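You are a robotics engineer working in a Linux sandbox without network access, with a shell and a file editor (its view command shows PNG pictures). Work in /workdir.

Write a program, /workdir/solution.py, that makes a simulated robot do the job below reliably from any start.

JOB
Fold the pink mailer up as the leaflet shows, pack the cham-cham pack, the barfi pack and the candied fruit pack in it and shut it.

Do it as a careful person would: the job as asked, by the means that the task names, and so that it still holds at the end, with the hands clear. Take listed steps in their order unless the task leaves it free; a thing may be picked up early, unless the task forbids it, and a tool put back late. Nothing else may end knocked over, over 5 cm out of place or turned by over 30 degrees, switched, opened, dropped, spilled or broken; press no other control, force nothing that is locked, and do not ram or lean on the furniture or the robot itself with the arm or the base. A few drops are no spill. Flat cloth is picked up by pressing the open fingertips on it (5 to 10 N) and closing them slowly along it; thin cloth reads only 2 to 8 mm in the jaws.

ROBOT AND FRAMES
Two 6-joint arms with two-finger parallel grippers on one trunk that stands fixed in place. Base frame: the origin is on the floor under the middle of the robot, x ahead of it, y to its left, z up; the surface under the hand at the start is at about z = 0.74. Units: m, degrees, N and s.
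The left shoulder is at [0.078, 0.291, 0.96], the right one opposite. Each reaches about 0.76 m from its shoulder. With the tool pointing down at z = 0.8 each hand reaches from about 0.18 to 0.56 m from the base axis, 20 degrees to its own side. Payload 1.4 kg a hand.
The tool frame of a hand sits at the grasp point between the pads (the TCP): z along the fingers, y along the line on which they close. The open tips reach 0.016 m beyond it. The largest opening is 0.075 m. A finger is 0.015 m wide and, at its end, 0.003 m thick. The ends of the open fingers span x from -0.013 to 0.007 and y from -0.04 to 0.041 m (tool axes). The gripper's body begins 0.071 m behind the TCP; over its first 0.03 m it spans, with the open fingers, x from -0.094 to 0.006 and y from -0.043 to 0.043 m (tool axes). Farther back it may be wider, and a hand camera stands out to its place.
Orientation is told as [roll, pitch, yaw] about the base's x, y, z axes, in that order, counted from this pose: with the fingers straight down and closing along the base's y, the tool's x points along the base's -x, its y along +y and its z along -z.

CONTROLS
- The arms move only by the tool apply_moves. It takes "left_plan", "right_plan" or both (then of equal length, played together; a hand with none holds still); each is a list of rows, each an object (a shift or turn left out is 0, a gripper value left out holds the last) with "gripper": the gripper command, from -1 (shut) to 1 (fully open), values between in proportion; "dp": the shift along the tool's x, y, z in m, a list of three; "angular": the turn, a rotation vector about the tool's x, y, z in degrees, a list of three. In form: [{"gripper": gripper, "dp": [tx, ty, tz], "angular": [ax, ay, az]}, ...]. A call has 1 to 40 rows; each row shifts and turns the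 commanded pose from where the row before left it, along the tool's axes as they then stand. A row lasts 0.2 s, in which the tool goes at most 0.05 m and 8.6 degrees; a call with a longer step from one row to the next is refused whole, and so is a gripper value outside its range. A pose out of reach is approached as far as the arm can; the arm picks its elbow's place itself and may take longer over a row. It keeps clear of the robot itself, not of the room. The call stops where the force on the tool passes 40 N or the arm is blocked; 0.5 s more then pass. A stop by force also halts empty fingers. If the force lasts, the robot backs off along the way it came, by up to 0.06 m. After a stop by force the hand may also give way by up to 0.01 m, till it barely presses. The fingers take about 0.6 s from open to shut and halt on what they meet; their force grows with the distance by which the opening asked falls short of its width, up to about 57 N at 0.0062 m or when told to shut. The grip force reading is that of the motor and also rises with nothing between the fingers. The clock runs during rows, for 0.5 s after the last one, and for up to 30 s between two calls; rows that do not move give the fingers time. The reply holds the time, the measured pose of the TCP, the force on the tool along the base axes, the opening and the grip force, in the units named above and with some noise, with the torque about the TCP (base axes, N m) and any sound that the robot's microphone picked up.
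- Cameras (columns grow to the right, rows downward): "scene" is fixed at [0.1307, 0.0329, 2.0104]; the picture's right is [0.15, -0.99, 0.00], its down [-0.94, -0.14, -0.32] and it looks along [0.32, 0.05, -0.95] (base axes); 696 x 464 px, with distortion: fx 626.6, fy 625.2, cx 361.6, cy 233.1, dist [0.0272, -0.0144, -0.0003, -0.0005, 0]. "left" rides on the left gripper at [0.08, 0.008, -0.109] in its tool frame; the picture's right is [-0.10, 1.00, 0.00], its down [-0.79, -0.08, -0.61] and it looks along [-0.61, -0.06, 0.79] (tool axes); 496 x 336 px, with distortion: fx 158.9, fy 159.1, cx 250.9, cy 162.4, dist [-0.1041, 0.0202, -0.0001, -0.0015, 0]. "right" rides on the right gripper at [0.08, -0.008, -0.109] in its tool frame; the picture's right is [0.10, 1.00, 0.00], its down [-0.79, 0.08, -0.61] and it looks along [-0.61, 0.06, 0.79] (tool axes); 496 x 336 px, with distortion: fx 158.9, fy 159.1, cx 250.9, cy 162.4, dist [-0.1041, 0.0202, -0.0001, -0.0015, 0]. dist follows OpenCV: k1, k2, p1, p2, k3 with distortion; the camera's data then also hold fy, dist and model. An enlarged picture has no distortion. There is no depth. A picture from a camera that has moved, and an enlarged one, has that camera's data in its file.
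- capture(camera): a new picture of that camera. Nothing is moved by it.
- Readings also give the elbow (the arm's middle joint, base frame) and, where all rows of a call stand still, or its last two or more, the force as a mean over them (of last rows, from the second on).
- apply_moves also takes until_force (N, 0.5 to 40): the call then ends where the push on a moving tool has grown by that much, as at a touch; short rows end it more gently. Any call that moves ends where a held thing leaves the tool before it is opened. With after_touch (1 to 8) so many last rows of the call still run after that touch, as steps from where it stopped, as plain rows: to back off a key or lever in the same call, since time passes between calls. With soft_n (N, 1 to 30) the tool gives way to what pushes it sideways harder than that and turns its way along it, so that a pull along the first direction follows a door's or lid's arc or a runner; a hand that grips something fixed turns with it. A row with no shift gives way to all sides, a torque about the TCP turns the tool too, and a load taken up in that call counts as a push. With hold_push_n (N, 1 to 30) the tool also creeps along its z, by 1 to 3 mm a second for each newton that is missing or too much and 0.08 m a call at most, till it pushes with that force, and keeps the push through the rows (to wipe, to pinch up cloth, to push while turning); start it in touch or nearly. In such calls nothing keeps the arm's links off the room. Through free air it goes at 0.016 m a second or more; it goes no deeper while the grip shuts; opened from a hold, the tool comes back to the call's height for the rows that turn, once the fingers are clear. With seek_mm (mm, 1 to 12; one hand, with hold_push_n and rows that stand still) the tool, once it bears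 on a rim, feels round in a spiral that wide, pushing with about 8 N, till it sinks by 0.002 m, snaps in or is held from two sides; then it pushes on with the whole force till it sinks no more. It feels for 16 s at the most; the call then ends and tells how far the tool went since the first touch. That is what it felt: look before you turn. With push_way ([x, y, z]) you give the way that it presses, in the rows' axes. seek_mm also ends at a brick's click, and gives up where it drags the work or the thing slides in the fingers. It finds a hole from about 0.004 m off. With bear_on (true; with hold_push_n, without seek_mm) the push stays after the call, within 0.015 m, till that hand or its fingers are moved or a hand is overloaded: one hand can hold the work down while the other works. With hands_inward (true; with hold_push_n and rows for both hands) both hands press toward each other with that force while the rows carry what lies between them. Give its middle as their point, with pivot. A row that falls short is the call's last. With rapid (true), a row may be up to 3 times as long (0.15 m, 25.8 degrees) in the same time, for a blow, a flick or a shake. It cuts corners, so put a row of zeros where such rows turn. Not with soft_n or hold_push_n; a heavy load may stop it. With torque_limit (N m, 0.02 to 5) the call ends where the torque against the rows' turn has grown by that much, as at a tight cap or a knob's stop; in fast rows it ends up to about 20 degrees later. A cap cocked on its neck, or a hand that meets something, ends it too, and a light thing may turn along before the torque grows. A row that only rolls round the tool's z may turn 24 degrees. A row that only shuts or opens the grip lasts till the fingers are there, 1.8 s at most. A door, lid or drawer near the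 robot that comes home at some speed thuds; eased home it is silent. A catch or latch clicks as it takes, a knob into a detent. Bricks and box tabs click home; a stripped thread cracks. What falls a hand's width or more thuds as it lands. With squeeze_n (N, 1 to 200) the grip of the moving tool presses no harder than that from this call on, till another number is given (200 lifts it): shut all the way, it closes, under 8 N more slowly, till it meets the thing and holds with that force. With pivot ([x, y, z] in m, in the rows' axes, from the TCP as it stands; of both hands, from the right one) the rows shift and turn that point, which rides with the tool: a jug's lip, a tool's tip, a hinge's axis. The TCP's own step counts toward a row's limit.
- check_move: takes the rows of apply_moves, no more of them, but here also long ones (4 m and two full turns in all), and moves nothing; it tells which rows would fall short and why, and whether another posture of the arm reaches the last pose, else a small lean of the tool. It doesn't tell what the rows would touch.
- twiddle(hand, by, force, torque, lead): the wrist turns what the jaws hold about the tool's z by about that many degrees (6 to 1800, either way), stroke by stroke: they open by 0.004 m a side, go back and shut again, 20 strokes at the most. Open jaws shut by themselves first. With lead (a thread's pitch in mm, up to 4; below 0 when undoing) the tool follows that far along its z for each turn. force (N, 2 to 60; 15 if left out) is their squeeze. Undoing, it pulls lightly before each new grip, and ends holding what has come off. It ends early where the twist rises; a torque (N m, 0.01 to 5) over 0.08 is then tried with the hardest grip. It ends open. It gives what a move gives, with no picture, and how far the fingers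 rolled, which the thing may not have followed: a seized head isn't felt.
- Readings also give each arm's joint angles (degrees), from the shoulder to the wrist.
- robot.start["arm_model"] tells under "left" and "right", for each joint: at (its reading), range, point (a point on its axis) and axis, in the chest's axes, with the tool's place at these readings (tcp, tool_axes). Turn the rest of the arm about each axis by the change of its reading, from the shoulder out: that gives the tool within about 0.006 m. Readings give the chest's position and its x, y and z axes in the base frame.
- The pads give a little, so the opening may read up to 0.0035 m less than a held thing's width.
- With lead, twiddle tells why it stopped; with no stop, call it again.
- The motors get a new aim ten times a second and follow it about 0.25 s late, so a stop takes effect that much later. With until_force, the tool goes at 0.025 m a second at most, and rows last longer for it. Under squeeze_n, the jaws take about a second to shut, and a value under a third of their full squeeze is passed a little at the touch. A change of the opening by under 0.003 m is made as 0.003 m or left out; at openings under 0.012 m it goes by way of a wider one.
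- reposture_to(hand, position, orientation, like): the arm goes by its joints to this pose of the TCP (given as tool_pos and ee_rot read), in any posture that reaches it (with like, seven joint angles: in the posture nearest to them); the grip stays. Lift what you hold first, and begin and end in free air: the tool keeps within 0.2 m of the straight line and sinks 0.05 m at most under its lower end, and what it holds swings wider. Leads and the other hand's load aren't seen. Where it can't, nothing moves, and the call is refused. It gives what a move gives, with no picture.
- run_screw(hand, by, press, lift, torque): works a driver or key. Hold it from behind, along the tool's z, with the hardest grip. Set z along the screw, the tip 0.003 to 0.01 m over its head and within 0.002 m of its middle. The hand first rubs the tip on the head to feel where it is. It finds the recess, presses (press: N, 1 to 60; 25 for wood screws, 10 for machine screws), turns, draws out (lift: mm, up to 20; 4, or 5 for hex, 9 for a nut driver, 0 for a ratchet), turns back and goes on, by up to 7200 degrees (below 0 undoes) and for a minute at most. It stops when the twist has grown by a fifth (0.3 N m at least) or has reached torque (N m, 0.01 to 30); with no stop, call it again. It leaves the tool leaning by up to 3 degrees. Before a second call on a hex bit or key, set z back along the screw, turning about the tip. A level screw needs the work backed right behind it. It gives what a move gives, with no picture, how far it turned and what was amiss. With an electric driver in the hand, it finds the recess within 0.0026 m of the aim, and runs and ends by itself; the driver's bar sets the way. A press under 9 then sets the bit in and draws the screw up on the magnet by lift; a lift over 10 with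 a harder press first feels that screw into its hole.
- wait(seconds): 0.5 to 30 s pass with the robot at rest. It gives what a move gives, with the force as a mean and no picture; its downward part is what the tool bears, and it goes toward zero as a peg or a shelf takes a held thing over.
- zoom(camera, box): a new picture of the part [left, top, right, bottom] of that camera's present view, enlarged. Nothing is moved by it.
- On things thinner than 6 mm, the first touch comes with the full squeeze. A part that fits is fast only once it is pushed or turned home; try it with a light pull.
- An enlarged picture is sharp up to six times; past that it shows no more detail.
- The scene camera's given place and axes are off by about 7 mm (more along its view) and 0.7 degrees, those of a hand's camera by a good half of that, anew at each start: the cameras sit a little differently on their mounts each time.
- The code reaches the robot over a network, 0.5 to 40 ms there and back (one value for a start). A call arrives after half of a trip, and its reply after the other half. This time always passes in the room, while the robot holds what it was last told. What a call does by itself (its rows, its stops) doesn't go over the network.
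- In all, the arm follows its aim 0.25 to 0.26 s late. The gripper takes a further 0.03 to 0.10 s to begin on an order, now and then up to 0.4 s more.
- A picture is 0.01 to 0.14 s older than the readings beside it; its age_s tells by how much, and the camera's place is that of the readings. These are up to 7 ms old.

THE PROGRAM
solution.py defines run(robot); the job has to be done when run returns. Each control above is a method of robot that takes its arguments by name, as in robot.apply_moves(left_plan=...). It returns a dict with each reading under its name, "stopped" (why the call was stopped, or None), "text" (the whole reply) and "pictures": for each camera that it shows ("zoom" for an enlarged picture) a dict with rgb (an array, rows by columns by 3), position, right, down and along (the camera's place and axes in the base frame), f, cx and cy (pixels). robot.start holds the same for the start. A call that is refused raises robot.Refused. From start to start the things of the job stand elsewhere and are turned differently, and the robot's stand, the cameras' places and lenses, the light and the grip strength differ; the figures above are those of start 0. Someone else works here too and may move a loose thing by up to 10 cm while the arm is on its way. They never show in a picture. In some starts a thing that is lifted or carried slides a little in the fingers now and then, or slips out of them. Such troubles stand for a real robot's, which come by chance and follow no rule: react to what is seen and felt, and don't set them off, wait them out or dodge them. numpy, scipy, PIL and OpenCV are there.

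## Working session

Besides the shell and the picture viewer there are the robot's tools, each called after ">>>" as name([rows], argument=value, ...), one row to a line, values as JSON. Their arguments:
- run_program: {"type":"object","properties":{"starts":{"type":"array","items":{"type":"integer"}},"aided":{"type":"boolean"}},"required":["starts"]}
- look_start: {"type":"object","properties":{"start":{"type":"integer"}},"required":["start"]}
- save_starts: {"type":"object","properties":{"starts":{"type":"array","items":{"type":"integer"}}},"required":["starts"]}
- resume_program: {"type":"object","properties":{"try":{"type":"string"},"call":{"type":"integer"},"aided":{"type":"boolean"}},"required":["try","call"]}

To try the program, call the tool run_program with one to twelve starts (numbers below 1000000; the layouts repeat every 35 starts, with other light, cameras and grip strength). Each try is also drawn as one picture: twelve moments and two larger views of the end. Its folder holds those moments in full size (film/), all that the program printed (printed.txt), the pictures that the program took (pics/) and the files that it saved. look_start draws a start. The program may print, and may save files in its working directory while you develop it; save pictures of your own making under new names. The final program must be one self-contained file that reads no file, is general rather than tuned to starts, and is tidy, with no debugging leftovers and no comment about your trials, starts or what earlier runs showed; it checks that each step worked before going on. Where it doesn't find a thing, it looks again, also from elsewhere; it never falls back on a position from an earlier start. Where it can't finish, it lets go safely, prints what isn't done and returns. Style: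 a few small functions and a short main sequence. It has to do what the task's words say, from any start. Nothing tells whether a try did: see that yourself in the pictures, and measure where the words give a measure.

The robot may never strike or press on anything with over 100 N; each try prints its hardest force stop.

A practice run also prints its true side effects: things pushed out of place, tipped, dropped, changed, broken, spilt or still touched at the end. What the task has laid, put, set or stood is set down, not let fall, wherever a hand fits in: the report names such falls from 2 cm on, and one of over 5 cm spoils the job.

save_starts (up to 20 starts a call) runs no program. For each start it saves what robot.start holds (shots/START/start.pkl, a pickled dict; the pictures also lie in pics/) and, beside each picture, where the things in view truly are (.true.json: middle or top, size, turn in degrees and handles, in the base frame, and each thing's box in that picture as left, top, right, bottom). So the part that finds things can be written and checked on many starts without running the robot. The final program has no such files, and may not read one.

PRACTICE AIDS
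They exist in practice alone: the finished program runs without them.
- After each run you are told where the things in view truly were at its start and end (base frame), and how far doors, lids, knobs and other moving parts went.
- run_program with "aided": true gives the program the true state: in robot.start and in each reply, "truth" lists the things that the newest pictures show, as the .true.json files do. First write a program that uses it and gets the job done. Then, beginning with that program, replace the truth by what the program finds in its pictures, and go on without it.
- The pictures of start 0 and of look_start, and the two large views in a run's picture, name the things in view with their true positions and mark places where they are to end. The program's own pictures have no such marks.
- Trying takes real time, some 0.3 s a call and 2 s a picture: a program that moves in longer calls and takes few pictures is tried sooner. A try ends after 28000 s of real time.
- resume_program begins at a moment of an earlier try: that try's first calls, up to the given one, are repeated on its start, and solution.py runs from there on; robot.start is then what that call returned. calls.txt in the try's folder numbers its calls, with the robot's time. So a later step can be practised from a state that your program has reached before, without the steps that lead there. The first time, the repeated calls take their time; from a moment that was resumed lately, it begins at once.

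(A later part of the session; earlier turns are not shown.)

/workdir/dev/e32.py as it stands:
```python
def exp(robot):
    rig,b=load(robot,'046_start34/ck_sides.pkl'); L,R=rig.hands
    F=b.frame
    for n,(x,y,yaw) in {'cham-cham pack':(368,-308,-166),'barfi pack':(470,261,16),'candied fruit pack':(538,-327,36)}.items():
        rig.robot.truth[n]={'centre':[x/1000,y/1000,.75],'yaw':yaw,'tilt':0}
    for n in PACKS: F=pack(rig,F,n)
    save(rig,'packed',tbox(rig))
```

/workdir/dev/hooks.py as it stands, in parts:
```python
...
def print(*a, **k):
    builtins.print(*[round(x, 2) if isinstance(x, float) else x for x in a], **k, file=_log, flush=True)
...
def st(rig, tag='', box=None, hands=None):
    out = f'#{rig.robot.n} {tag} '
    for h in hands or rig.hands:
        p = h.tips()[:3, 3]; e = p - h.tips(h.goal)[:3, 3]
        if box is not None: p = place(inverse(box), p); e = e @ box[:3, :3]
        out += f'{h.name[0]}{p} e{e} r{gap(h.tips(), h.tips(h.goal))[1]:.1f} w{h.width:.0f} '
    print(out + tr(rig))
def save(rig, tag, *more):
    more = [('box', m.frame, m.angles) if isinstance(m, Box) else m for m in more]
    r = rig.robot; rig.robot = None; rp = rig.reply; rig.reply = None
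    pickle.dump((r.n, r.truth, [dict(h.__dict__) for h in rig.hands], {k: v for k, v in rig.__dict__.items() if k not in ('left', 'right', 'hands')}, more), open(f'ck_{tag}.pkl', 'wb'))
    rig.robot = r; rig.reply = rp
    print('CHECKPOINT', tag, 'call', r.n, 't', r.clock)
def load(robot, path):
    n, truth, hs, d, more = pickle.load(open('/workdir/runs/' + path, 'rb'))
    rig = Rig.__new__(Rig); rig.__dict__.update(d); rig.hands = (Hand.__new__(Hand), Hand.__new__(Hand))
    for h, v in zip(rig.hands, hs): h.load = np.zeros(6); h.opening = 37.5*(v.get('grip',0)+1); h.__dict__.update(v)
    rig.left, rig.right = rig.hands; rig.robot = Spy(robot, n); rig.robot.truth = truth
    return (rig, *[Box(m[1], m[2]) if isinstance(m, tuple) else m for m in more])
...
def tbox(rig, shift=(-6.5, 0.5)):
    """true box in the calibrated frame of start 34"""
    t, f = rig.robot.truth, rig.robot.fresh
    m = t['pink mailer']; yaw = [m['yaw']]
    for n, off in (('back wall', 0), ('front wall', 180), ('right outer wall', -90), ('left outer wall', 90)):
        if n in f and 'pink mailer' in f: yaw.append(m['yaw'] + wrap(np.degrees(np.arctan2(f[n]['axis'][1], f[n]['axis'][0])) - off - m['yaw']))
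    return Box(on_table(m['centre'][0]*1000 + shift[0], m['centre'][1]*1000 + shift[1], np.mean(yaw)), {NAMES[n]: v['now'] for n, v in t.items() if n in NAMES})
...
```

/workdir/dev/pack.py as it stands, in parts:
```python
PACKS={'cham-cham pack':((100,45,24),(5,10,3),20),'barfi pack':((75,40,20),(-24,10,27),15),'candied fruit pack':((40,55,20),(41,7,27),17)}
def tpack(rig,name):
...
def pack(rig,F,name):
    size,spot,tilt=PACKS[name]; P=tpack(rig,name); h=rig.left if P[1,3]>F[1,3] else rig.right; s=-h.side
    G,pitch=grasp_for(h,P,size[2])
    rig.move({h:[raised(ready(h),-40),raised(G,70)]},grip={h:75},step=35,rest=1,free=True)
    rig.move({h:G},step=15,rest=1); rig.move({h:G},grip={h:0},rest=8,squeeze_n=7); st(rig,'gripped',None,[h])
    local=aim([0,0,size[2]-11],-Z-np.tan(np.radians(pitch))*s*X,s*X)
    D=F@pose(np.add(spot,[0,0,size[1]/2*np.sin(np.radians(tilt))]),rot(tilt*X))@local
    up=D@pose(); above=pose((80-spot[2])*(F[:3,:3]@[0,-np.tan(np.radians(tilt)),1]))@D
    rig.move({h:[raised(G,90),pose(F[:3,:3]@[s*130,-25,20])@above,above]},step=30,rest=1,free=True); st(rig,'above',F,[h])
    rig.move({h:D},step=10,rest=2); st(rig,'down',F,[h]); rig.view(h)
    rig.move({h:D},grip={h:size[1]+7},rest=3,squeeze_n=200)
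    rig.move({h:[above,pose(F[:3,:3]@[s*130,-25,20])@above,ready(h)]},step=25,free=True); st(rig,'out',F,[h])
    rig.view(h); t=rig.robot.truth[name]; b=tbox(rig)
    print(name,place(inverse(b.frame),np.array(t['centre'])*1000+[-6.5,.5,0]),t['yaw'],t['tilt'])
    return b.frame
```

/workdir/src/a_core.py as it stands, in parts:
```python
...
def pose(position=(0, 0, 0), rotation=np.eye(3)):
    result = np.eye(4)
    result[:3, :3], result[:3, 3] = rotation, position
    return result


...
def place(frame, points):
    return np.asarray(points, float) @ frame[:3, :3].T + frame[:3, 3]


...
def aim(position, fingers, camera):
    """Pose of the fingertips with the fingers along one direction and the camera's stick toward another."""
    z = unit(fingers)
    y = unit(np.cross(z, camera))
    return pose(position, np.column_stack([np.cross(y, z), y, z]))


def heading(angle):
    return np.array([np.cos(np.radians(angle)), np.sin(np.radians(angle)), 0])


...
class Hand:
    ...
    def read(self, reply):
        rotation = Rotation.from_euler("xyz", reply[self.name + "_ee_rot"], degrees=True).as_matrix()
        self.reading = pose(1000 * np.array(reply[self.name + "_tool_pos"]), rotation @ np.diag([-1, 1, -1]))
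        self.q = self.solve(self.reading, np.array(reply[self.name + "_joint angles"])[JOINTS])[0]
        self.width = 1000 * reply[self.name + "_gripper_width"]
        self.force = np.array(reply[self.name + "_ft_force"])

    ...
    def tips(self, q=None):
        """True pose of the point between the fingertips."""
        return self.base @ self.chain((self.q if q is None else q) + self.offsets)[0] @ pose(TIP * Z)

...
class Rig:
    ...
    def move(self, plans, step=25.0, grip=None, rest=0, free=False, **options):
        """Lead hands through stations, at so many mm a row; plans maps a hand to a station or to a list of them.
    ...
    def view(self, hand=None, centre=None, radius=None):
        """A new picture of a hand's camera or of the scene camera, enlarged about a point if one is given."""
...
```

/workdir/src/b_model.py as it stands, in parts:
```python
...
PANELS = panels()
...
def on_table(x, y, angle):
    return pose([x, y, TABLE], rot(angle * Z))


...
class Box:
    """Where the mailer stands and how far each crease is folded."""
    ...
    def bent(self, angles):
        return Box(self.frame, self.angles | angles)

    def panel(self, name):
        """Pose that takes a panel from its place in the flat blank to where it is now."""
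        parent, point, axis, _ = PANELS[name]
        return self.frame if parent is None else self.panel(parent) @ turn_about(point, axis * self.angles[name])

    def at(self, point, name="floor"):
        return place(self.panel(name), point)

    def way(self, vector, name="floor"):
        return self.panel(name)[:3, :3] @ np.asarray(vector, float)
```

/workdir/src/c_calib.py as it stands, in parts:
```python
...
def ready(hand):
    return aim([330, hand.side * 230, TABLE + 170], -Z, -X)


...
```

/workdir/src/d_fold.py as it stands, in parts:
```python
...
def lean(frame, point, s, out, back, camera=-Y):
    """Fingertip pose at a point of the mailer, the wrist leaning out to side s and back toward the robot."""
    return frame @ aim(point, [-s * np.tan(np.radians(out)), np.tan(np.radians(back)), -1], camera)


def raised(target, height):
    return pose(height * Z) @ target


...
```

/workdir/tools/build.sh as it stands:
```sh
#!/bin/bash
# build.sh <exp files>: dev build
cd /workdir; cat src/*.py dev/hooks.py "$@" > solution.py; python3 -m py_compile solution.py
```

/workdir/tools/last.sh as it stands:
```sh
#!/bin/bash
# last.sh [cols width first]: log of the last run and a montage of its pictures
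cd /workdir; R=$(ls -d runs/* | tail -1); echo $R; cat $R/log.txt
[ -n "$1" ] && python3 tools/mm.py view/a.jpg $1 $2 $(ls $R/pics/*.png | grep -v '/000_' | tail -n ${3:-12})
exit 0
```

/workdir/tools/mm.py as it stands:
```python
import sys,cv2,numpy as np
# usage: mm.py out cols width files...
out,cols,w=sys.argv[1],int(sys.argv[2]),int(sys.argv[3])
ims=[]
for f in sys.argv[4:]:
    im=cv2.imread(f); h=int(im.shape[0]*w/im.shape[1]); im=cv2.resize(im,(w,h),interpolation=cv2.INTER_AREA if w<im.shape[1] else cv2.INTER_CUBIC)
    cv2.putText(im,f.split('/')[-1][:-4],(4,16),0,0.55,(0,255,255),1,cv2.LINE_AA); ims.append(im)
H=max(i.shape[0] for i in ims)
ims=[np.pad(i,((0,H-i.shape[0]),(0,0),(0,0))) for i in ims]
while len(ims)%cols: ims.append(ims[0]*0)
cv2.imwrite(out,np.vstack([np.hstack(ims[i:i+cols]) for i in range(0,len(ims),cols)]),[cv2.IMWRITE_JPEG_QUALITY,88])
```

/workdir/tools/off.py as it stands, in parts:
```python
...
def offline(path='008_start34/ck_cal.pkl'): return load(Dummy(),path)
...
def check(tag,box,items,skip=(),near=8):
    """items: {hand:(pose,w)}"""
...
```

```bash
cd /workdir; tools/last.sh 3 600 6
```

```text
runs/047_start34
#210 gripped r[ 359.4 -309.   751.6] e[-2.1 -1.5 -1.4] r0.4 w45 [390 5 741 y-89 t0] lbe89 lfe89 li86 lw1 lo90 lt93 ro90
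#211 above r[  5.9 -25.5  96. ] e[ 0.9 -3.  -3.9] r0.8 w45 [390 5 741 y-89 t0] B89 F89 lfe89 li86 lt93 rfe89 ri89 ro90 rt90
#212 down r[ 3.9  5.9 24.5] e[-1.1  0.3  1.6] r0.1 w45 [386 5 741 y-89 t0] B89 F89 lbe89 lfe89 li86 lo90 lt93 rfe89 ri89 ro90 rt90
#215 out r[233.4 -56.8 169.4] e[-1.   1.2 -0.6] r0.1 w52 [382 4 741 y-89 t0] lbe89 lfe89 li86 lw1 lo90 lt93 rfe89 ri89 ro90 rt90
cham-cham pack [ 0.2 16.  15. ] -89.0 0
#219 gripped l[460.3 263.5 746.7] e[-3.2  2.  -2.3] r0.7 w40 [382 4 741 y-89 t0] lbe89 lfe89 li86 lw1 lo90 lt93 ri89 ro90 rt90
#220 above l[-22.7  -9.3  90.3] e[ 1.3 -2.8 -3.6] r0.5 w40 [382 4 741 y-89 t0] B90 F89 lbe89 lfe89 li86 lw1 lo90 lt93 rt90
#221 down l[-25.8   4.   39.3] e[-1.8 -3.7 -1.6] r0.9 w40 [382 4 741 y-89 t0] B90 F89 lbe89 lfe89 li86 lw1 lo90 lt93 ri89 rt90
#224 out l[-226.9  -42.2  169.2] e[-0.8  0.5 -0.8] r0.4 w47 [382 4 741 y-89 t0] lfe89 li86 lw1 lo90 lt93 ri89 ro90 rt90
barfi pack [-20.    3.2  37. ] -90.0 0
#228 gripped r[ 531.  -328.3  746.9] e[-0.5 -1.8 -2.1] r0.4 w54 [382 4 741 y-89 t0] lfe89 li86 lw1 lo90 lt93
#229 above r[ 42.  -12.1  95.3] e[ 1.  -0.2 -1.3] r0.4 w54 [382 4 741 y-89 t0] B90 F89 lfe89 li86 lt93 ri89 ro90 rt90
#230 down r[41.5  0.7 47.6] e[ 0.5 -3.6  4. ] r0.6 w54 [386 7 741 y-89 t0] B90 F89 lfe89 li86 lo90 lt93 ri89 ro90 rt90
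#233 out r[233.1 -47.1 169.7] e[-0.8  1.3 -0.3] r0.2 w62 [386 7 741 y-90 t0] lfe89 li86 lw1 lo90 lt93 ri89 ro90 rt90
candied fruit pack [39.  -3.3 46. ] -177.0 31
CHECKPOINT packed call 234 t 463.9
real 91.02 cpu 0.92
```

View /workdir/view/a.jpg

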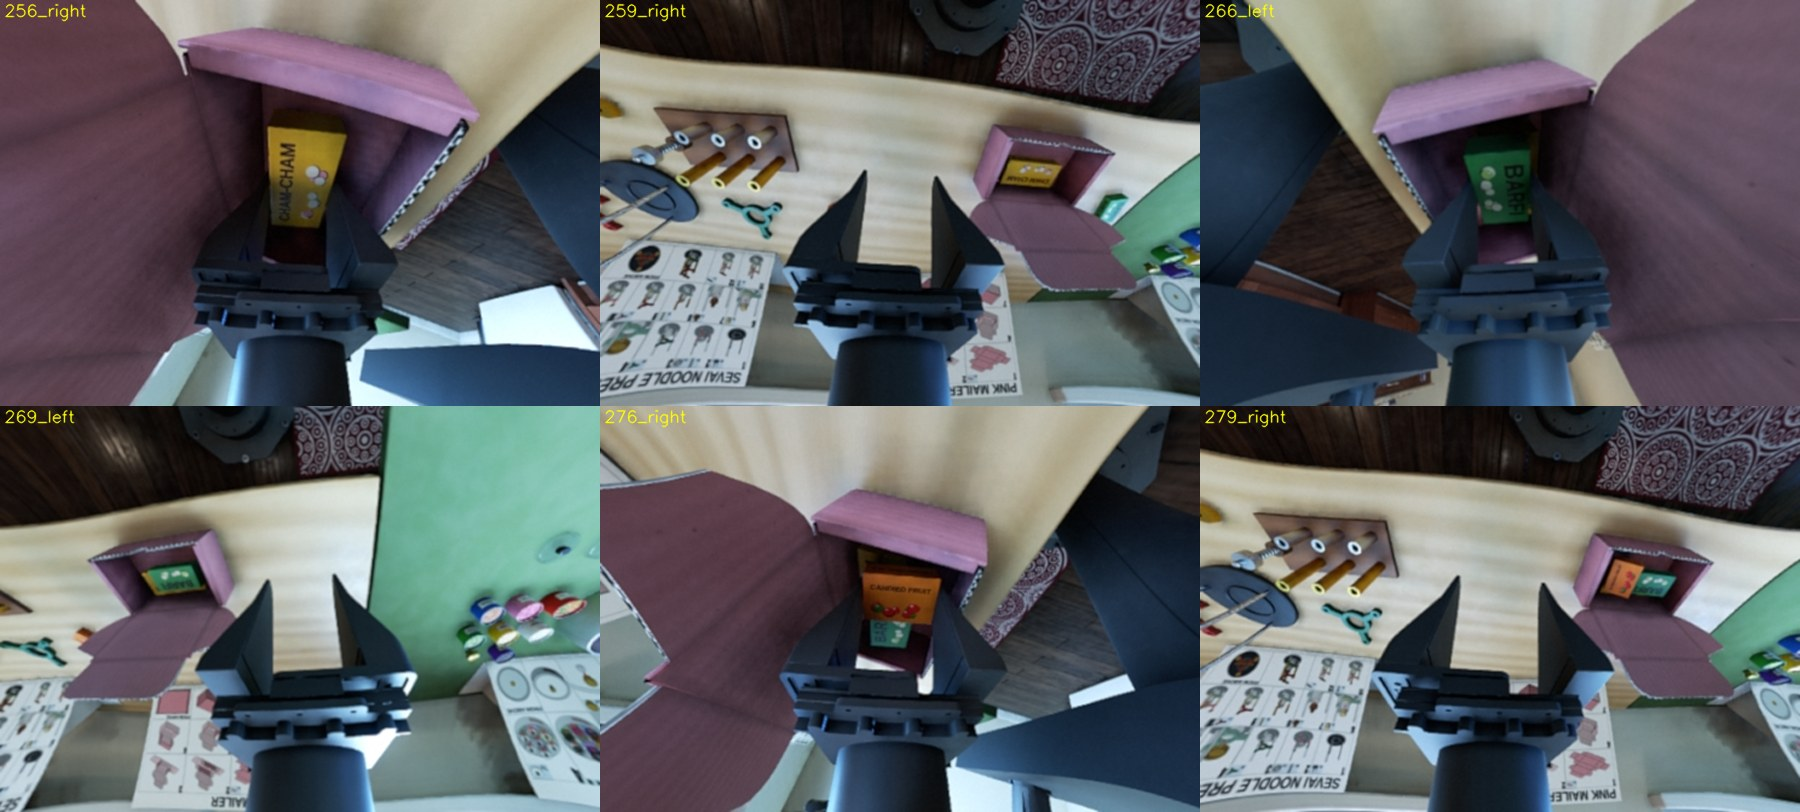

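```bash
cd /workdir; cat > dev/lid.py <<'E'
def touching(target, way):
    """The same pose, shifted so that the corner of the shut fingertips farthest along a way takes their middle's place."""
    return target @ pose(-np.clip(5 * way @ target[:3, :3], -1, 1) * [6, 2.5, 0])
def behind(box, name, spot, fingers, camera, force=(0, 0, 0)):
    """Station of a fingertip on a panel's outer face"""
    return touching(aim(box.at([*spot, 0], name), box.way(fingers), box.way(camera)), box.way(Z, name)), box.way(force, name)
def front_hold(F, s): return lean(F, [s*30, -52, 36], s, 20, 3, s*X)
def wing_station(box, s, a, push=0, r=38):
    d=np.interp(a,[0,60,160],[-25,5,40]); way=-(heading(-d)*[s,1,1]+0.85*Z)
    return behind(box.bent({('wing',s):a}),('wing',s),(s*(76.7+r),166),way,-Y,push*Z)
def flap_grip(box, s, lid, flap, up=0):
    return box.bent({'lid':lid,'flap':flap}).panel('flap')@aim([s*35,233,1.5],[-s*np.tan(np.radians(35)),-1,0],s*X)@pose(-up*Z)
def flap_finger(box, s, lid, flap, push=0, d=32):
    b=box.bent({'lid':lid,'flap':flap})
    T,_=behind(b,'flap',(s*25,209+d),[-s*0.6,np.interp(lid+flap,[60,170],[0.1,0.9]),-1],s*X)
    return T,b.way(-push*Y,'lid')
def lid_finger(box, s, lid, a, push=0, down=0):
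    T,f=behind(box.bent({'lid':lid}),'lid',(s*25,109.5+a),[-s*0.7,np.interp(lid,[15,70],[-0.4,0]),-1],s*X,push*Z)
    return T,f-down*Z
E
cat > /tmp/o1.py <<'E'
exec(open('/workdir/tools/off.py').read()); exec(open('/workdir/dev/lid.py').read())
rig,b=offline('046_start34/ck_sides.pkl'); L,R=rig.hands
b=Box(on_table(385,0,-90),{n:90. for n in PANELS if n not in('floor','lid','flap',('wing',1),('wing',-1))}); F=b.frame; W=b.way
for a in (0,20,60,100,130,160):
    check(f'wing {a}',b.bent({('wing',1):a,('wing',-1):93}),{R:(wing_station(b,1,a)[0],0),L:(front_hold(F,-1),3)},near=9,skip=['front'])
b=b.bent({('wing',1):92,('wing',-1):92})
for l,f in ((0,0),(30,0),(0,70),(0,85),(15,70),(35,45)):
    check(f'flap {l} {f}',b.bent({'lid':l,'flap':f}),{R:(flap_grip(b,1,l,f),3),L:(front_hold(F,-1),3)},near=9,skip=['front','flap'])
for l,f in ((17,40),(17,80),(25,110),(45,112),(58,112),(68,110)):
    check(f'close {l} {f}',b.bent({'lid':l,'flap':f}),{R:(flap_finger(b,1,l,f)[0],0),L:(lid_finger(b,-1,l,45)[0],0)},near=5)
E
python3 /tmp/o1.py
```

```text
wing 0: r[9, 67, 43, 87, 43, -11] (wing, 1):finger5 l[44, 30, 112, 21, 77, -48] hands tip/carriage 106
wing 20: r[8, 53, 70, 65, 41, -5] (wing, 1):finger6 l[44, 30, 112, 21, 77, -48] hands tip/carriage 98
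wing 60: r[10, 32, 105, 26, 43, 15] (wing, 1):finger8 l[44, 30, 112, 21, 77, -48] hands tip/carriage 74
wing 100: r[15, 22, 122, 2, 51, 30] l[44, 30, 112, 21, 77, -48] hands tip/carriage 48
wing 130: r[21, 19, 128, -10, 61, 38] (wing, 1):finger6 l[44, 30, 112, 21, 77, -48] hands finger/carriage 33
wing 160: r[25, 19, 128, -15, 71, 41] lid:finger0 flap:finger2 (wing, 1):finger0 l[44, 30, 112, 21, 77, -48] hands finger/body 29
flap 0 0: r[28, 31, 77, 53, 60, -61] l[44, 30, 112, 21, 77, -48] hands carriage/wrist 37
flap 30 0: r[42, 2, 128, 5, 81, -58] l[44, 30, 112, 21, 77, -48] hands tip/body 5
flap 0 70: r[47, 17, 150, -61, 100, -79] trunk x163 l[44, 30, 112, 21, 77, -48] hands body/body 5
flap 0 85: r[49, 35, 152, -88, 104, -89] MISS21 trunk x152 l[44, 30, 112, 21, 77, -48] hands finger/carriage 1
flap 15 70: r[53, 34, 156, -88, 108, -88] MISS27 trunk x130 l[44, 30, 112, 21, 77, -48] (wing, -1):body9 hands finger/body 1
flap 35 45: r[59, 32, 160, -88, 113, -83] MISS19 trunk x108 l[44, 30, 112, 21, 77, -48] lid:body8 (wing, -1):body8 hands finger/carriage 1
close 17 40: r[37, 19, 95, 41, 69, -54] l[27, 56, 54, 71, 51, -60] hands carriage/body 32
close 17 80: r[43, 11, 114, 20, 81, -54] l[27, 56, 54, 71, 51, -60] hands carriage/body 48
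close 25 110: r[49, 10, 128, 0, 94, -54] l[28, 50, 64, 63, 52, -59] hands carriage/body 63
close 45 112: r[55, 12, 136, -13, 103, -52] l[29, 40, 83, 46, 55, -57] hands carriage/body 64
close 58 112: r[58, 17, 140, -22, 108, -52] l[31, 35, 93, 35, 58, -56] hands carriage/body 62
close 68 110: r[59, 20, 141, -27, 108, -52] trunk x149 l[32, 32, 100, 28, 60, -55] hands body/body 56
```

```bash
cd /workdir; cat > /tmp/o1.py <<'E'
exec(open('/workdir/tools/off.py').read()); exec(open('/workdir/dev/lid.py').read())
rig,b=offline('046_start34/ck_sides.pkl'); L,R=rig.hands
print(R.range.T)
for x0 in (390,430):
  b=Box(on_table(x0,0,-90),{n:90. for n in PANELS if n not in('floor','lid','flap')}); F=b.frame; W=b.way
  for o in (55,70):
    R.goal=R.zero
    for l,f in ((0,0),(40,0),(0,70),(0,100),(20,90),(40,90),(55,105)):
        bb=b.bent({'lid':l,'flap':f})
        T=bb.panel('flap')@aim([48,209+28,1.5],[-np.tan(np.radians(o)),-1,0],X)
        check(f'x{x0} o{o} flap {l} {f}',bb,{R:(T,3)},near=6,skip=['flap'])
b=Box(on_table(385,0,-90),{n:90. for n in PANELS if n not in('floor','lid','flap',('wing',1),('wing',-1))}); F=b.frame; W=b.way
for cam in (-Y,X+Z,X-Y*0.5+Z*0.5,-Z):
  R.goal=R.zero
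  for a,d in ((0,-20),(60,5),(110,25),(160,45)):
    bb=b.bent({('wing',1):a,('wing',-1):93})
    T=behind(bb,('wing',1),(76.7+38,166),-(heading(-d)+0.7*Z),cam)[0]
    check(f'wing {cam} {a}',bb,{R:(T,0),L:(lean(F,[-42,-52,36],-1,25,3,-X),3)},near=7,skip=['front'])
E
python3 /tmp/o1.py | sed 's/l\[[^]]*\] //'
```

```text
[[-148.  -88.    2.  -88.    2. -118.]
 [ 173.  118.  175.   88.  178.  118.]]
x390 o55 flap 0 0: r[19, 25, 93, 36, 39, -62]
x390 o55 flap 40 0: r[32, -2, 151, -30, 60, -65]
x390 o55 flap 0 70: r[31, 19, 155, -73, 65, -82] trunk x183
x390 o55 flap 0 100: r[30, 39, 156, -88, 63, -103] MISS65 trunk x175 (wing, 1):finger0
x390 o55 flap 20 90: r[31, 41, 161, -88, 60, -112] MISS86 trunk x155
x390 o55 flap 40 90: r[14, 66, 115, 85, 2, 46] MISS122 table:wrist-52
x390 o55 flap 55 105: r[14, 76, 102, 78, 2, 25] MISS108 table:wrist-103
x390 o70 flap 0 0: r[15, 24, 105, 15, 25, -56]
x390 o70 flap 40 0: r[23, 8, 154, -48, 39, -65]
x390 o70 flap 0 70: r[21, 26, 151, -78, 41, -82]
x390 o70 flap 0 100: r[21, 42, 150, -88, 38, -106] MISS46 (wing, 1):finger0
x390 o70 flap 20 90: r[20, 45, 154, -88, 35, -119] MISS59 trunk x189 (wing, 1):finger0
x390 o70 flap 40 90: r[14, 65, 113, 72, 2, 64] MISS94 table:wrist-60
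x390 o70 flap 55 105: r[14, 69, 110, 12, 2, 93] MISS76 table:body-64 floor:finger0 front:finger0 (front ear, 1):finger0 (outer, 1):finger0 (inner, 1):finger0
x430 o55 flap 0 0: r[18, 34, 80, 42, 39, -65]
x430 o55 flap 40 0: r[28, 5, 143, -28, 57, -68]
x430 o55 flap 0 70: r[27, 23, 146, -68, 61, -83]
x430 o55 flap 0 100: r[27, 44, 147, -88, 60, -102] MISS58 (wing, 1):finger0
x430 o55 flap 20 90: r[27, 45, 152, -88, 57, -111] MISS82 trunk x189
x430 o55 flap 40 90: r[22, 54, 151, -88, 44, -121] MISS118 table:body19 trunk x189 front:finger0 (front ear, 1):finger0 (outer, 1):finger0 (top, 1):finger2 (inner, 1):finger0
x430 o55 flap 55 105: r[14, 78, 93, 72, 2, 38] MISS113 table:wrist-110
x430 o70 flap 0 0: r[14, 32, 92, 22, 24, -59]
x430 o70 flap 40 0: r[20, 14, 145, -44, 36, -67]
x430 o70 flap 0 70: r[19, 30, 142, -72, 38, -83]
x430 o70 flap 0 100: r[19, 47, 141, -88, 37, -104] MISS38 (wing, 1):finger0
x430 o70 flap 20 90: r[19, 48, 146, -88, 34, -116] MISS54 (wing, 1):finger0
x430 o70 flap 40 90: r[13, 67, 104, 67, 2, 76] MISS91 table:wrist-61
x430 o70 flap 55 105: r[12, 70, 102, 10, 2, 102] MISS72 table:body-61 floor:finger0 front:finger0 (front ear, 1):finger0 (outer, 1):finger0 (inner, 1):finger0
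wing [-0. -1. -0.] 0: r[7, 65, 51, 81, 37, -14] (wing, 1):finger4 hands tip/carriage 123
wing [-0. -1. -0.] 60: r[8, 33, 107, 21, 37, 16] hands tip/carriage 93
wing [-0. -1. -0.] 110: r[16, 21, 131, -15, 52, 38] hands tip/carriage 60
wing [-0. -1. -0.] 160: r[26, 18, 135, -28, 75, 46] lid:finger6 (wing, 1):finger3 hands finger/carriage 43
wing [1. 0. 1.] 0: r[6, 65, 54, 80, 38, 12] (wing, 1):finger4 hands tip/carriage 123
wing [1. 0. 1.] 60: r[6, 30, 126, 11, 36, 115] MISS17 (wing, 1):finger6 hands tip/carriage 90
wing [1. 0. 1.] 110: r[28, 19, 155, -49, 62, -121] MISS60 trunk x187 hands carriage/carriage 51
wing [1. 0. 1.] 160: r[40, 21, 147, -44, 86, -121] MISS11 hands carriage/carriage 5
wing [ 1.  -0.5  0.5] 0: r[8, 64, 51, 81, 37, -27] (wing, 1):finger4 hands tip/carriage 125
wing [ 1.  -0.5  0.5] 60: r[10, 31, 107, 21, 38, -3] hands tip/carriage 93
wing [ 1.  -0.5  0.5] 110: r[23, 14, 133, -15, 56, -24] (wing, 1):finger5 hands tip/carriage 62
wing [ 1.  -0.5  0.5] 160: r[40, 15, 139, -30, 86, -67] hands carriage/body 3
wing [-0. -0. -1.] 0: r[10, 47, 75, 72, 37, -112] (wing, 1):finger1 hands tip/carriage 125
wing [-0. -0. -1.] 60: r[14, 21, 118, 16, 39, -63] (wing, 1):finger4 hands tip/carriage 92
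wing [-0. -0. -1.] 110: r[23, 13, 134, -15, 57, -31] (wing, 1):finger5 hands tip/carriage 61
wing [-0. -0. -1.] 160: r[33, 15, 134, -25, 80, -10] (wing, 1):finger4 hands body/wrist 30
```

```bash
cd /workdir; python3 - <<'E'
s=open('dev/pack.py').read()
s=s.replace("PACKS={'cham-cham pack':((100,45,24),(5,10,3),20),'barfi pack':((75,40,20),(-24,10,27),15),'candied fruit pack':((40,55,20),(41,7,27),17)}",
"PACKS={'cham-cham pack':((100,45,24),(9,13,3),18),'barfi pack':((75,40,20),(-29,12,27),18),'candied fruit pack':((40,55,20),(43,11,27),20)}")
s=s.replace("; rig.view(h)\n","\n",1)
open('dev/pack.py','w').write(s)
s=open('dev/lid.py').read()
s=s[:s.index('def front_hold')]+'''def front_hold(F, s): return lean(F, [s*42, -52, 36], s, 25, 3, s*X)
def wing_station(box, s, a, push=0, r=38):
    d=np.interp(a,[0,60,160],[-20,5,47]); way=-(heading(-d)*[s,1,1]+0.7*Z)
    return behind(box.bent({('wing',s):a}),('wing',s),(s*(76.7+r),166),way,-Y,push*Z)
def flap_grip(box, s, lid, flap, up=0):
    return box.bent({'lid':lid,'flap':flap}).panel('flap')@aim([s*47,236,1.5],[-s*np.tan(np.radians(68)),-1,0],s*X)@pose(-up*Z)
def flap_finger(box, s, lid, flap, push=0, d=32, off=0):
    b=box.bent({'lid':lid,'flap':flap})
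    T,_=behind(b,'flap',(s*22,209+d),[-s*1.1,np.interp(lid+flap,[60,170],[0.1,1.0]),-1],s*X)
    return pose(b.way(-off*Z,'flap'))@T,b.way(-push*Y,'lid')
def lid_finger(box, s, lid, a, push=0, off=0):
    b=box.bent({'lid':lid})
    T,f=behind(b,'lid',(s*22,109.5+a),[-s*0.8,np.interp(lid,[25,60],[-0.2,0]),-1],s*X,push*Z)
    return pose(b.way(-off*Z,'lid'))@T,f
def fold_wing(rig,s,goal=None):
    h,o=(rig.right,rig.left) if s>0 else (rig.left,rig.right)
    b=tbox(rig); F=b.frame; H=front_hold(F,-s)
    rig.move({o:[pose(b.way([-s*60,-20,20]))@H@pose(-45*Z),H@pose(-45*Z)]},grip={o:28},rest=1,free=True)
    rig.move({o:H},step=12); rig.move({o:H},grip={o:0},rest=3); st(rig,'hold',F,[o])
    if goal is not None:
        F=goal; b=Box(F,b.angles); H=front_hold(F,-s); rig.move({o:H},step=10,rest=1)
    T=wing_station(b,s,0)[0]
    rig.move({h:[pose(b.way([s*70,0,15]))@T,pose(b.way([s*30,15,0]))@T,pose(b.way([0,12,0]))@T],o:(H,-4*Z)},grip={h:0},rest=1)
    def both(path): return {h:path,o:[(H,np.r_[-4*Z-f,np.cross(T[:3,3]-H[:3,3],-f)*Z/1000]) for T,f in path]}
    for part in ([(0,0),(8,2.5),(18,5),(30,3.5)],[(45,2.5),(60,2.5),(80,2.5),(100,2.5)],[(120,2.5),(140,2.5),(155,2.5)]):
        rig.move(both([wing_station(b,s,*p) for p in part]),step=6,rest=1); st(rig,f'wing {part[-1][0]}',F)
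    rig.robot.wait(seconds=8)
    rig.move(both([wing_station(b,s,*p) for p in[(140,1.5),(120,1),(100,0),(80,0)]]),step=12)
    rig.move({o:H},grip={o:28},rest=2)
    rig.move({h:[h.tips(h.goal)@pose(-50*Z),ready(h)],o:[H@pose(-50*Z),ready(o)]},free=True); st(rig,'wing done',F)
def precrease(rig,s):
    h=rig.right if s>0 else rig.left
    b=tbox(rig); F=b.frame
    rig.move({h:flap_grip(b,s,0,0,60)},grip={h:40},rest=1,free=True)
    rig.move({h:flap_grip(b,s,0,0)},step=12); rig.move({h:flap_grip(b,s,0,0)},grip={h:0},rest=3); st(rig,'flap gripped',F,[h])
    for part in ([(0,0),(0,20),(0,40),(0,60),(0,74)],[(0,55),(0,38),(15,38),(27,38),(38,38)],[(20,38)]):
        rig.move({h:[(flap_grip(b,s,*p),-5*Z) for p in part]},step=8,rest=2); st(rig,f'{part[-1]}',F,[h])
    rig.move({h:flap_grip(b,s,20,38)}); rig.move({h:flap_grip(b,s,20,38)},grip={h:25},rest=2)
    rig.move({h:flap_grip(b,s,20,38,60)},free=True); st(rig,'let go',F,[h])
def shut(rig,s):
    h,o=(rig.right,rig.left) if s>0 else (rig.left,rig.right)
    b=tbox(rig); F=b.frame; l,f=b.angles['lid'],b.angles['flap']
    rig.move({h:[raised(h.tips(h.goal),40),flap_finger(b,s,l,f,off=25)[0]],o:lid_finger(b,-s,30,45,off=45)[0]},grip={h:0,o:0},rest=1,free=True)
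    for part in ([(l,f,0),(25,55,2),(28,72,4)],[(30,90,4.5),(30,112,4.5)]):
        rig.move({h:[flap_finger(b,s,*p) for p in part]},step=6,rest=1); st(rig,f'{part[-1]}',F,[h])
    rig.move({o:[lid_finger(b,-s,30,45),lid_finger(b,-s,30,45,2)]},step=8); st(rig,'A on',F)
    for part in ((38,46),(53,58),(63,68)):
        rig.move({h:[flap_finger(b,s,a,114,4.5) for a in part],o:[lid_finger(b,-s,a,45,3) for a in part]},step=5,rest=1); st(rig,f'{part[-1]}',F)
    rig.move({h:[flap_finger(b,s,69,108),flap_finger(b,s,69,100,off=25)],o:[lid_finger(b,-s,70,45,5),lid_finger(b,-s,78,45,7)]},step=8,rest=1); st(rig,'B off',F)
    rig.move({o:lid_finger(b,-s,90,45,14)},step=5,rest=2); st(rig,'pressed',F)
    rig.move({o:[lid_finger(b,-s,90,45),lid_finger(b,-s,90,45,off=50)]},step=10); st(rig,'off',F)
    rig.move({k:ready(k) for k in rig.hands},free=True); rig.view(h); rig.view(o); st(rig,'end',F)
'''
open('dev/lid.py','w').write(s)
s=open('dev/e32.py').read()
s+='''    fold_wing(rig,1,on_table(400,0,-90)); save(rig,'wing1')
    fold_wing(rig,-1); rig.view(R); save(rig,'wings')
    precrease(rig,1); save(rig,'creased')
    shut(rig,1)
'''
open('dev/e33.py','w').write(s)
E
tools/build.sh dev/pack.py dev/lid.py dev/e33.py
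```

```text
(no output)
```

>>> resume_program(try="046_start34", call=207, aided=true)

```text
start 34: the program ran to its end; ended at 473 s after 28 calls; force stops 0; side effects: sweet box front is still touched; picture: runs/048_start34/film.png
truly, at the start (base frame, m): pink mailer middle [0.412, -0.018, 0.741], turned -97.0 degrees; cham-cham pack middle [0.368, -0.308, 0.752], turned -166.0 degrees; pink mailer inside top [0.416, -0.018, 0.743], turned -97.0 degrees; barfi pack middle [0.47, 0.261, 0.75], turned 16.0 degrees; candied fruit pack middle [0.538, -0.327, 0.75], turned 36.0 degrees; pink mailer left front ear middle [0.347, 0.099, 0.741], turned to -0.0 degrees (shut 90.0, open 0.0); pink mailer front wall middle [0.333, -0.007, 0.741], turned to 0.0 degrees (shut 90.0, open 0.0); pink mailer left outer wall middle [0.427, 0.099, 0.741], turned to -0.0 degrees (shut 90.0, open 0.0); pink mailer left wall top middle [0.431, 0.131, 0.741], turned to -0.0 degrees (shut 90.0, open 0.0); pink mailer left inner wall middle [0.435, 0.162, 0.741], turned to -0.0 degrees (shut 90.0, open 0.0); pink mailer right front ear middle [0.321, -0.114, 0.741], turned to -0.0 degrees (shut 90.0, open 0.0); pink mailer left back ear middle [0.504, 0.079, 0.741], turned to 0.0 degrees (shut 90.0, open 0.0); pink mailer right inner wall middle [0.39, -0.197, 0.741], turned to -0.0 degrees (shut 90.0, open 0.0); pink mailer right wall top middle [0.394, -0.166, 0.741], turned to -0.0 degrees (shut 90.0, open 0.0); pink mailer right outer wall middle [0.398, -0.134, 0.741], turned to -0.0 degrees (shut 90.0, open 0.0); pink mailer back wall middle [0.492, -0.028, 0.741], turned to -0.0 degrees (shut 90.0, open 0.0)
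truly, at the end (base frame, m): pink mailer middle [0.397, 0.0, 0.741], turned -90.0 degrees; cham-cham pack middle [0.408, -0.006, 0.755], turned -89.0 degrees; pink mailer inside top [0.401, 0.0, 0.743], turned -90.0 degrees; barfi pack middle [0.402, 0.023, 0.777], turned -91.0 degrees; candied fruit pack middle [0.399, -0.039, 0.777], turned -179.0 degrees; pink mailer left front ear middle [0.368, 0.085, 0.769], turned to 89.4 degrees (shut 90.0, open 0.0); pink mailer front wall middle [0.345, 0.0, 0.77], turned to 89.2 degrees (shut 90.0, open 0.0); pink mailer left inner wall middle [0.397, 0.081, 0.771], turned to 86.3 degrees (shut 90.0, open 0.0); pink mailer left wall top middle [0.397, 0.085, 0.799], turned to 93.0 degrees (shut 90.0, open 0.0); pink mailer left outer wall middle [0.397, 0.088, 0.771], turned to 89.5 degrees (shut 90.0, open 0.0); pink mailer back wall middle [0.449, 0.0, 0.771], turned to 89.4 degrees (shut 90.0, open 0.0); pink mailer lid middle [0.45, 0.0, 0.849], turned to -0.4 degrees (shut 90.0, open 0.0); pink mailer left lid wing middle [0.45, 0.098, 0.85], turned to 1.0 degrees (shut 90.0, open 0.0); pink mailer right inner wall middle [0.397, -0.082, 0.771], turned to 89.0 degrees (shut 90.0, open 0.0); pink mailer right wall top middle [0.397, -0.085, 0.8], turned to 90.3 degrees (shut 90.0, open 0.0); pink mailer right outer wall middle [0.397, -0.089, 0.771], turned to 89.5 degrees (shut 90.0, open 0.0)
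truly, parts that move: pink mailer left front ear turns from 90 (shut) to 0 (open) degrees: -0 at the start, -0 to 89.4 on the way, 89.4 at the end; pink mailer front wall turns from 90 (shut) to 0 (open) degrees: 0 at the start, 0 to 89.2 on the way, 89.2 at the end; pink mailer left outer wall turns from 90 (shut) to 0 (open) degrees: -0 at the start, -0 to 89.5 on the way, 89.5 at the end; pink mailer left wall top turns from 90 (shut) to 0 (open) degrees: -0 at the start, -0 to 93 on the way, 93 at the end; pink mailer left inner wall turns from 90 (shut) to 0 (open) degrees: -0 at the start, -0 to 86.3 on the way, 86.3 at the end; pink mailer right front ear turns from 90 (shut) to 0 (open) degrees: -0 at the start, -0 to -0 on the way, -0 at the end; pink mailer left back ear turns from 90 (shut) to 0 (open) degrees: 0 at the start, 0 to 0 on the way, 0 at the end; pink mailer right inner wall turns from 90 (shut) to 0 (open) degrees: -0 at the start, -0 to 89 on the way, 89 at the end
```

```bash
cd /workdir; tools/last.sh 3 600 3 | sed -E 's/ (lbe|lfe|rbe|rfe|li|lo|lt|ri|ro|rt)[0-9]+//g'
```

```text
runs/048_start34
#210 gripped r[ 359.2 -309.3  751.1] e[-2.3 -1.8 -1.9] r0.3 w45 [390 5 741 y-89 t0] lw1
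#211 above r[  9.3 -18.5  95.3] e[ 0.3 -2.5 -4.1] r0.7 w45 [390 5 741 y-89 t0] B89 F89
#212 down r[ 9.3  7.9 22.8] e[ 0.3 -1.1  0.5] r0.5 w45 [389 5 741 y-89 t0] B89 F89
#214 out r[232.8 -57.1 168.9] e[-1.7  0.9 -1.1] r0.1 w52 [387 5 741 y-89 t0] lw1
cham-cham pack [ 6.2  9.9 15. ] -88.0 0
#218 gripped l[460.1 264.2 746.2] e[-3.4  2.7 -2.8] r0.9 w40 [387 5 741 y-89 t0] lw1
#219 above l[-28.3 -10.8  92.1] e[ 0.7 -2.8 -2.6] r0.5 w40 [387 5 741 y-89 t0] B89 F89 lw1
#220 down l[-30.    5.8  40.3] e[-1.  -3.5 -1.5] r1.0 w40 [387 5 741 y-89 t0] B89 F89 lw1
#222 out l[-225.1  -45.4  170.2] e[0.3 0.8 0.2] r0.2 w47 [387 5 741 y-89 t0] lw1
barfi pack [-23.9   4.5  37. ] -90.0 0
#226 gripped r[ 530.  -328.   746.1] e[-1.5 -1.5 -2.9] r0.5 w54 [387 5 741 y-89 t0] lw1
#227 above r[ 43.8 -11.9  95.7] e[ 0.8 -0.6 -2.2] r0.4 w54 [387 5 741 y-89 t0] B89 F89
#228 down r[45.1  2.8 41.4] e[ 2.1 -5.1 -3.5] r1.3 w54 [387 5 741 y-89 t0] B89 F89
#230 out r[233.8 -54.1 168.7] e[-0.7  0.9 -1.3] r0.1 w62 [387 5 741 y-89 t0] lw1
candied fruit pack [38.   1.5 37. ] -178.0 0
CHECKPOINT packed call 231 t 464.1
#234 hold l[-42.1 -53.6  35. ] e[-0.1 -1.6 -1. ] r0.9 w3 [387 5 742 y-89 t0] B89 F89 lw1
Traceback (most recent call last):
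  File "solution.py", line 684, in run
    try: exp(robot)
         ~~~^^^^^^^
  File "solution.py", line 806, in exp
    fold_wing(rig,1,on_table(400,0,-90)); save(rig,'wing1')
    ~~~~~~~~~^^^^^^^^^^^^^^^^^^^^^^^^^^^
  File "solution.py", line 769, in fold_wing
    rig.move({h:[pose(b.way([s*70,0,15]))@T,pose(b.way([s*30,15,0]))@T,pose(b.way([0,12,0]))@T],o:(H,-4*Z)},grip={h:0},rest=1)
    ~~~~~~~~^^^^^^^^^^^^^^^^^^^^^^^^^^^^^^^^^^^^^^^^^^^^^^^^^^^^^^^^^^^^^^^^^^^^^^^^^^^^^^^^^^^^^^^^^^^^^^^^^^^^^^^^^^^^^^^^^^
  File "solution.py", line 223, in move
    done = self.play(self.in_short_rows({h: h.commands(p + p[-1:] * rest) for h, p in paths.items()}), **options)
                                            ~~~~~~~~~~^^^^^^^^^^^^^^^^^^^
  File "solution.py", line 162, in commands
    raise Failed(f"the {self.name} hand cannot reach {target[:3, 3].round()}")
<run_path>.Failed: the right hand cannot reach [ 460. -183.  870.]

real 110.63 cpu 0.91
```

```bash
cd /workdir
sed -i 's/\[-20,5,47\]/[-8,10,47]/' dev/lid.py
cat > dev/e34.py <<'E'
def exp(robot):
    rig,b=load(robot,'048_start34/ck_packed.pkl'); L,R=rig.hands
    fold_wing(rig,1,on_table(385,0,-90)); save(rig,'wing1')
    fold_wing(rig,-1); rig.view(R); save(rig,'wings')
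    precrease(rig,1); save(rig,'creased')
    shut(rig,1)
E
cat > /tmp/o1.py <<'E'
exec(open('/workdir/tools/off.py').read()); exec(open('/workdir/dev/lid.py').read())
rig,b=offline('046_start34/ck_sides.pkl'); L,R=rig.hands
for x0 in (370,385,400):
  b=Box(on_table(x0,0,-90),{n:90. for n in PANELS if n not in('floor','lid','flap',('wing',1),('wing',-1))}); F=b.frame; W=b.way
  for s,h in((1,R),(-1,L)):
    check(f'{x0} wing',b,{h:(pose(W([0,14,0]))@wing_station(b,s,0)[0],0)},near=4)
  check('lid',b.bent({'lid':30}),{L:(lid_finger(b,-1,30,45,off=45)[0],0)},near=4)
  check('flap',b.bent({'lid':68,'flap':114}),{R:(flap_finger(b,1,68,114,off=25)[0],0)},near=4)
  check('grip',b.bent({'lid':38,'flap':38}),{R:(flap_grip(b,1,38,38),0)},near=4,skip=['flap'])
E
python3 /tmp/o1.py; tools/build.sh dev/pack.py dev/lid.py dev/e34.py
```

```text
370 wing: r[6, 51, 76, 56, 35, -3]
370 wing: l[6, 51, 76, 56, 35, -2]
lid: l[27, 43, 71, 53, 52, -59]
flap: r[61, 20, 157, -53, 101, -54] trunk x110
grip: r[31, 28, 168, -88, 52, -87] MISS35 trunk x132
385 wing: r[6, 54, 69, 59, 35, -3]
385 wing: l[6, 54, 69, 60, 35, -3]
lid: l[26, 47, 65, 56, 52, -60]
flap: r[58, 21, 155, -52, 98, -56] trunk x123
grip: r[29, 30, 165, -88, 50, -87] MISS32 trunk x145
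400 wing: r[6, 58, 62, 63, 35, -3]
400 wing: l[5, 58, 61, 64, 35, -3]
lid: l[25, 51, 58, 60, 52, -61]
flap: r[55, 22, 153, -52, 96, -58] trunk x135
grip: r[28, 32, 162, -88, 49, -87] MISS29 trunk x158
```

>>> resume_program(try="048_start34", call=231, aided=true)

```text
start 34: the program ran to its end; ended at 538 s after 27 calls; force stops 0; side effects: sweet box flap is still touched; picture: runs/049_start34/film.png
truly, at the start (base frame, m): pink mailer middle [0.412, -0.018, 0.741], turned -97.0 degrees; cham-cham pack middle [0.368, -0.308, 0.752], turned -166.0 degrees; pink mailer inside top [0.416, -0.018, 0.743], turned -97.0 degrees; barfi pack middle [0.47, 0.261, 0.75], turned 16.0 degrees; candied fruit pack middle [0.538, -0.327, 0.75], turned 36.0 degrees; pink mailer left front ear middle [0.347, 0.099, 0.741], turned to -0.0 degrees (shut 90.0, open 0.0); pink mailer front wall middle [0.333, -0.007, 0.741], turned to 0.0 degrees (shut 90.0, open 0.0); pink mailer left outer wall middle [0.427, 0.099, 0.741], turned to -0.0 degrees (shut 90.0, open 0.0); pink mailer left wall top middle [0.431, 0.131, 0.741], turned to -0.0 degrees (shut 90.0, open 0.0); pink mailer left inner wall middle [0.435, 0.162, 0.741], turned to -0.0 degrees (shut 90.0, open 0.0); pink mailer right front ear middle [0.321, -0.114, 0.741], turned to -0.0 degrees (shut 90.0, open 0.0); pink mailer left back ear middle [0.504, 0.079, 0.741], turned to 0.0 degrees (shut 90.0, open 0.0); pink mailer right inner wall middle [0.39, -0.197, 0.741], turned to -0.0 degrees (shut 90.0, open 0.0); pink mailer right wall top middle [0.394, -0.166, 0.741], turned to -0.0 degrees (shut 90.0, open 0.0); pink mailer right outer wall middle [0.398, -0.134, 0.741], turned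 to -0.0 degrees (shut 90.0, open 0.0); pink mailer back wall middle [0.492, -0.028, 0.741], turned to -0.0 degrees (shut 90.0, open 0.0)
truly, at the end (base frame, m): pink mailer middle [0.366, 0.011, 0.741], turned -88.0 degrees; cham-cham pack middle [0.378, 0.005, 0.755], turned -87.0 degrees; pink mailer inside top [0.37, 0.011, 0.743], turned -88.0 degrees; barfi pack middle [0.372, 0.033, 0.777], turned -90.0 degrees; candied fruit pack middle [0.37, -0.028, 0.777], turned -177.0 degrees; pink mailer tuck flap middle [0.407, 0.012, 0.924], turned to -4.8 degrees (shut 90.0, open 0.0); pink mailer right lid wing middle [0.413, -0.086, 0.849], turned to 8.3 degrees (shut 90.0, open 0.0); pink mailer lid middle [0.412, 0.012, 0.849], turned to 5.4 degrees (shut 90.0, open 0.0); pink mailer right wall top middle [0.369, -0.075, 0.8], turned to 90.3 degrees (shut 90.0, open 0.0); pink mailer left lid wing middle [0.406, 0.11, 0.849], turned to 8.7 degrees (shut 90.0, open 0.0); pink mailer right inner wall middle [0.369, -0.071, 0.771], turned to 89.0 degrees (shut 90.0, open 0.0); pink mailer right outer wall middle [0.369, -0.078, 0.771], turned to 89.5 degrees (shut 90.0, open 0.0); pink mailer back wall middle [0.417, 0.012, 0.771], turned to 90.2 degrees (shut 90.0, open 0.0); pink mailer left wall top middle [0.363, 0.096, 0.799], turned to 92.9 degrees (shut 90.0, open 0.0); pink mailer front wall middle [0.315, 0.009, 0.77], turned to 90.5 degrees (shut 90.0, open 0.0); pink mailer left outer wall middle [0.363, 0.099, 0.771], turned to 89.5 degrees (shut 90.0, open 0.0)
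truly, parts that move: pink mailer left front ear turns from 90 (shut) to 0 (open) degrees: -0 at the start, -0 to -0 on the way, -0 at the end; pink mailer front wall turns from 90 (shut) to 0 (open) degrees: 0 at the start, 0 to 91.1 on the way, 90.5 at the end; pink mailer left outer wall turns from 90 (shut) to 0 (open) degrees: -0 at the start, -0 to 89.5 on the way, 89.5 at the end; pink mailer left wall top turns from 90 (shut) to 0 (open) degrees: -0 at the start, -0 to 93 on the way, 92.9 at the end; pink mailer left inner wall turns from 90 (shut) to 0 (open) degrees: -0 at the start, -0 to 86.3 on the way, 86.3 at the end; pink mailer right front ear turns from 90 (shut) to 0 (open) degrees: -0 at the start, -0 to -0 on the way, -0 at the end; pink mailer left back ear turns from 90 (shut) to 0 (open) degrees: 0 at the start, 0 to 0 on the way, 0 at the end; pink mailer right inner wall turns from 90 (shut) to 0 (open) degrees: -0 at the start, -0 to 89 on the way, 89 at the end
```

```bash
cd /workdir; tools/last.sh 3 600 3 | sed -E 's/ (lbe|lfe|rbe|rfe|li|lo|lt|ri|ro|rt)[0-9]+//g'
```

```text
runs/049_start34
#234 hold l[-41.5 -52.7  35.5] e[ 0.5 -0.7 -0.5] r0.5 w3 [388 5 742 y-89 t1] B89 F89 lw1
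#237 wing 30 l[-43.7 -51.8  35.3] e[-1.7  0.2 -0.7] r1.3 w3 r[107.2  35.6 119.3] e[-4.6 -5.7  5. ] r1.5 w0 [391 1 744 y-90 t2] B91 F90 lw1 L8 rw14
#238 wing 100 l[-40.4 -56.8  35.3] e[ 1.6 -4.8 -0.7] r1.8 w2 r[ 75.   33.  124.5] e[ 1.  14.7  9.2] r3.4 w0 [388 -2 745 y-92 t4] B91 F91 L11 rw15
#239 wing 155 l[-43.3 -58.2  35.1] e[-1.3 -6.2 -0.9] r1.8 w3 r[ 63.   64.2 128.1] e[20.9 33.5 16. ] r8.1 w0 [388 2 742 y-90 t0] B91 F88 L11 rw20
#243 wing done l[-229.3  -54.1  168.9] e[ 0.7  0.9 -1.1] r0.3 w28 r[230.8 -54.7 170. ] e[0.8 0.3 0. ] r0.3 w0 [377 0 741 y-97 t0] lw1 L4 rw8
CHECKPOINT wing1 call 243 t 498.2
#246 hold r[ 42.  -51.8  35.8] e[-0.   0.2 -0.2] r0.4 w2 [378 0 742 y-97 t1] B91 F89 L4 rw8
#248 wing 30 l[-108.3   28.6  116.7] e[ 3.5 -4.7  4.6] r1.5 w0 r[ 43.2 -48.6  35.3] e[ 1.2  3.4 -0.7] r1.5 w2 [379 0 744 y-97 t3] B91 F90 lw22 L12 rw8
#249 wing 100 l[-76.6  30.  125.5] e[-2.6 19.8 14.6] r4.7 w0 r[ 40.1 -53.   35.5] e[-1.9 -1.  -0.5] r0.6 w2 [377 2 745 y-97 t4] F91 lw14 L16 rw8
#250 wing 155 l[-53.9  51.1 132.6] e[-11.7  28.5  22.7] r6.9 w0 r[ 40.5 -55.3  35.3] e[-1.5 -3.3 -0.7] r1.2 w2 [376 2 745 y-96 t4] B91 F90 lw12 L18 rw8
#254 wing done l[-223.3  -68.2  171.2] e[-0.8  1.2  1.2] r0.3 w0 r[234.9 -10.5 169.3] e[ 1.1  0.3 -0.7] r0.2 w28 [363 4 741 y-89 t0] lw9 L10 rw8
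CHECKPOINT wings call 255 t 530.9
#258 flap gripped r[ 45.4  45.1 187.4] e[-1.6 -2.2  1.5] r0.8 w2 [366 11 741 y-88 t0] B90 F90 lw9 L5 rw8 T-5
Traceback (most recent call last):
  File "solution.py", line 684, in run
    try: exp(robot)
         ~~~^^^^^^^
  File "solution.py", line 803, in exp
    precrease(rig,1); save(rig,'creased')
    ~~~~~~~~~^^^^^^^
  File "solution.py", line 783, in precrease
    rig.move({h:[(flap_grip(b,s,*p),-5*Z) for p in part]},step=8,rest=2); st(rig,f'{part[-1]}',F,[h])
    ~~~~~~~~^^^^^^^^^^^^^^^^^^^^^^^^^^^^^^^^^^^^^^^^^^^^^^^^^^^^^^^^^^^^
  File "solution.py", line 223, in move
    done = self.play(self.in_short_rows({h: h.commands(p + p[-1:] * rest) for h, p in paths.items()}), **options)
                                            ~~~~~~~~~~^^^^^^^^^^^^^^^^^^^
  File "solution.py", line 162, in commands
    raise Failed(f"the {self.name} hand cannot reach {target[:3, 3].round()}")
<run_path>.Failed: the right hand cannot reach [379. -42. 906.]

real 224.93 cpu 1.04
```

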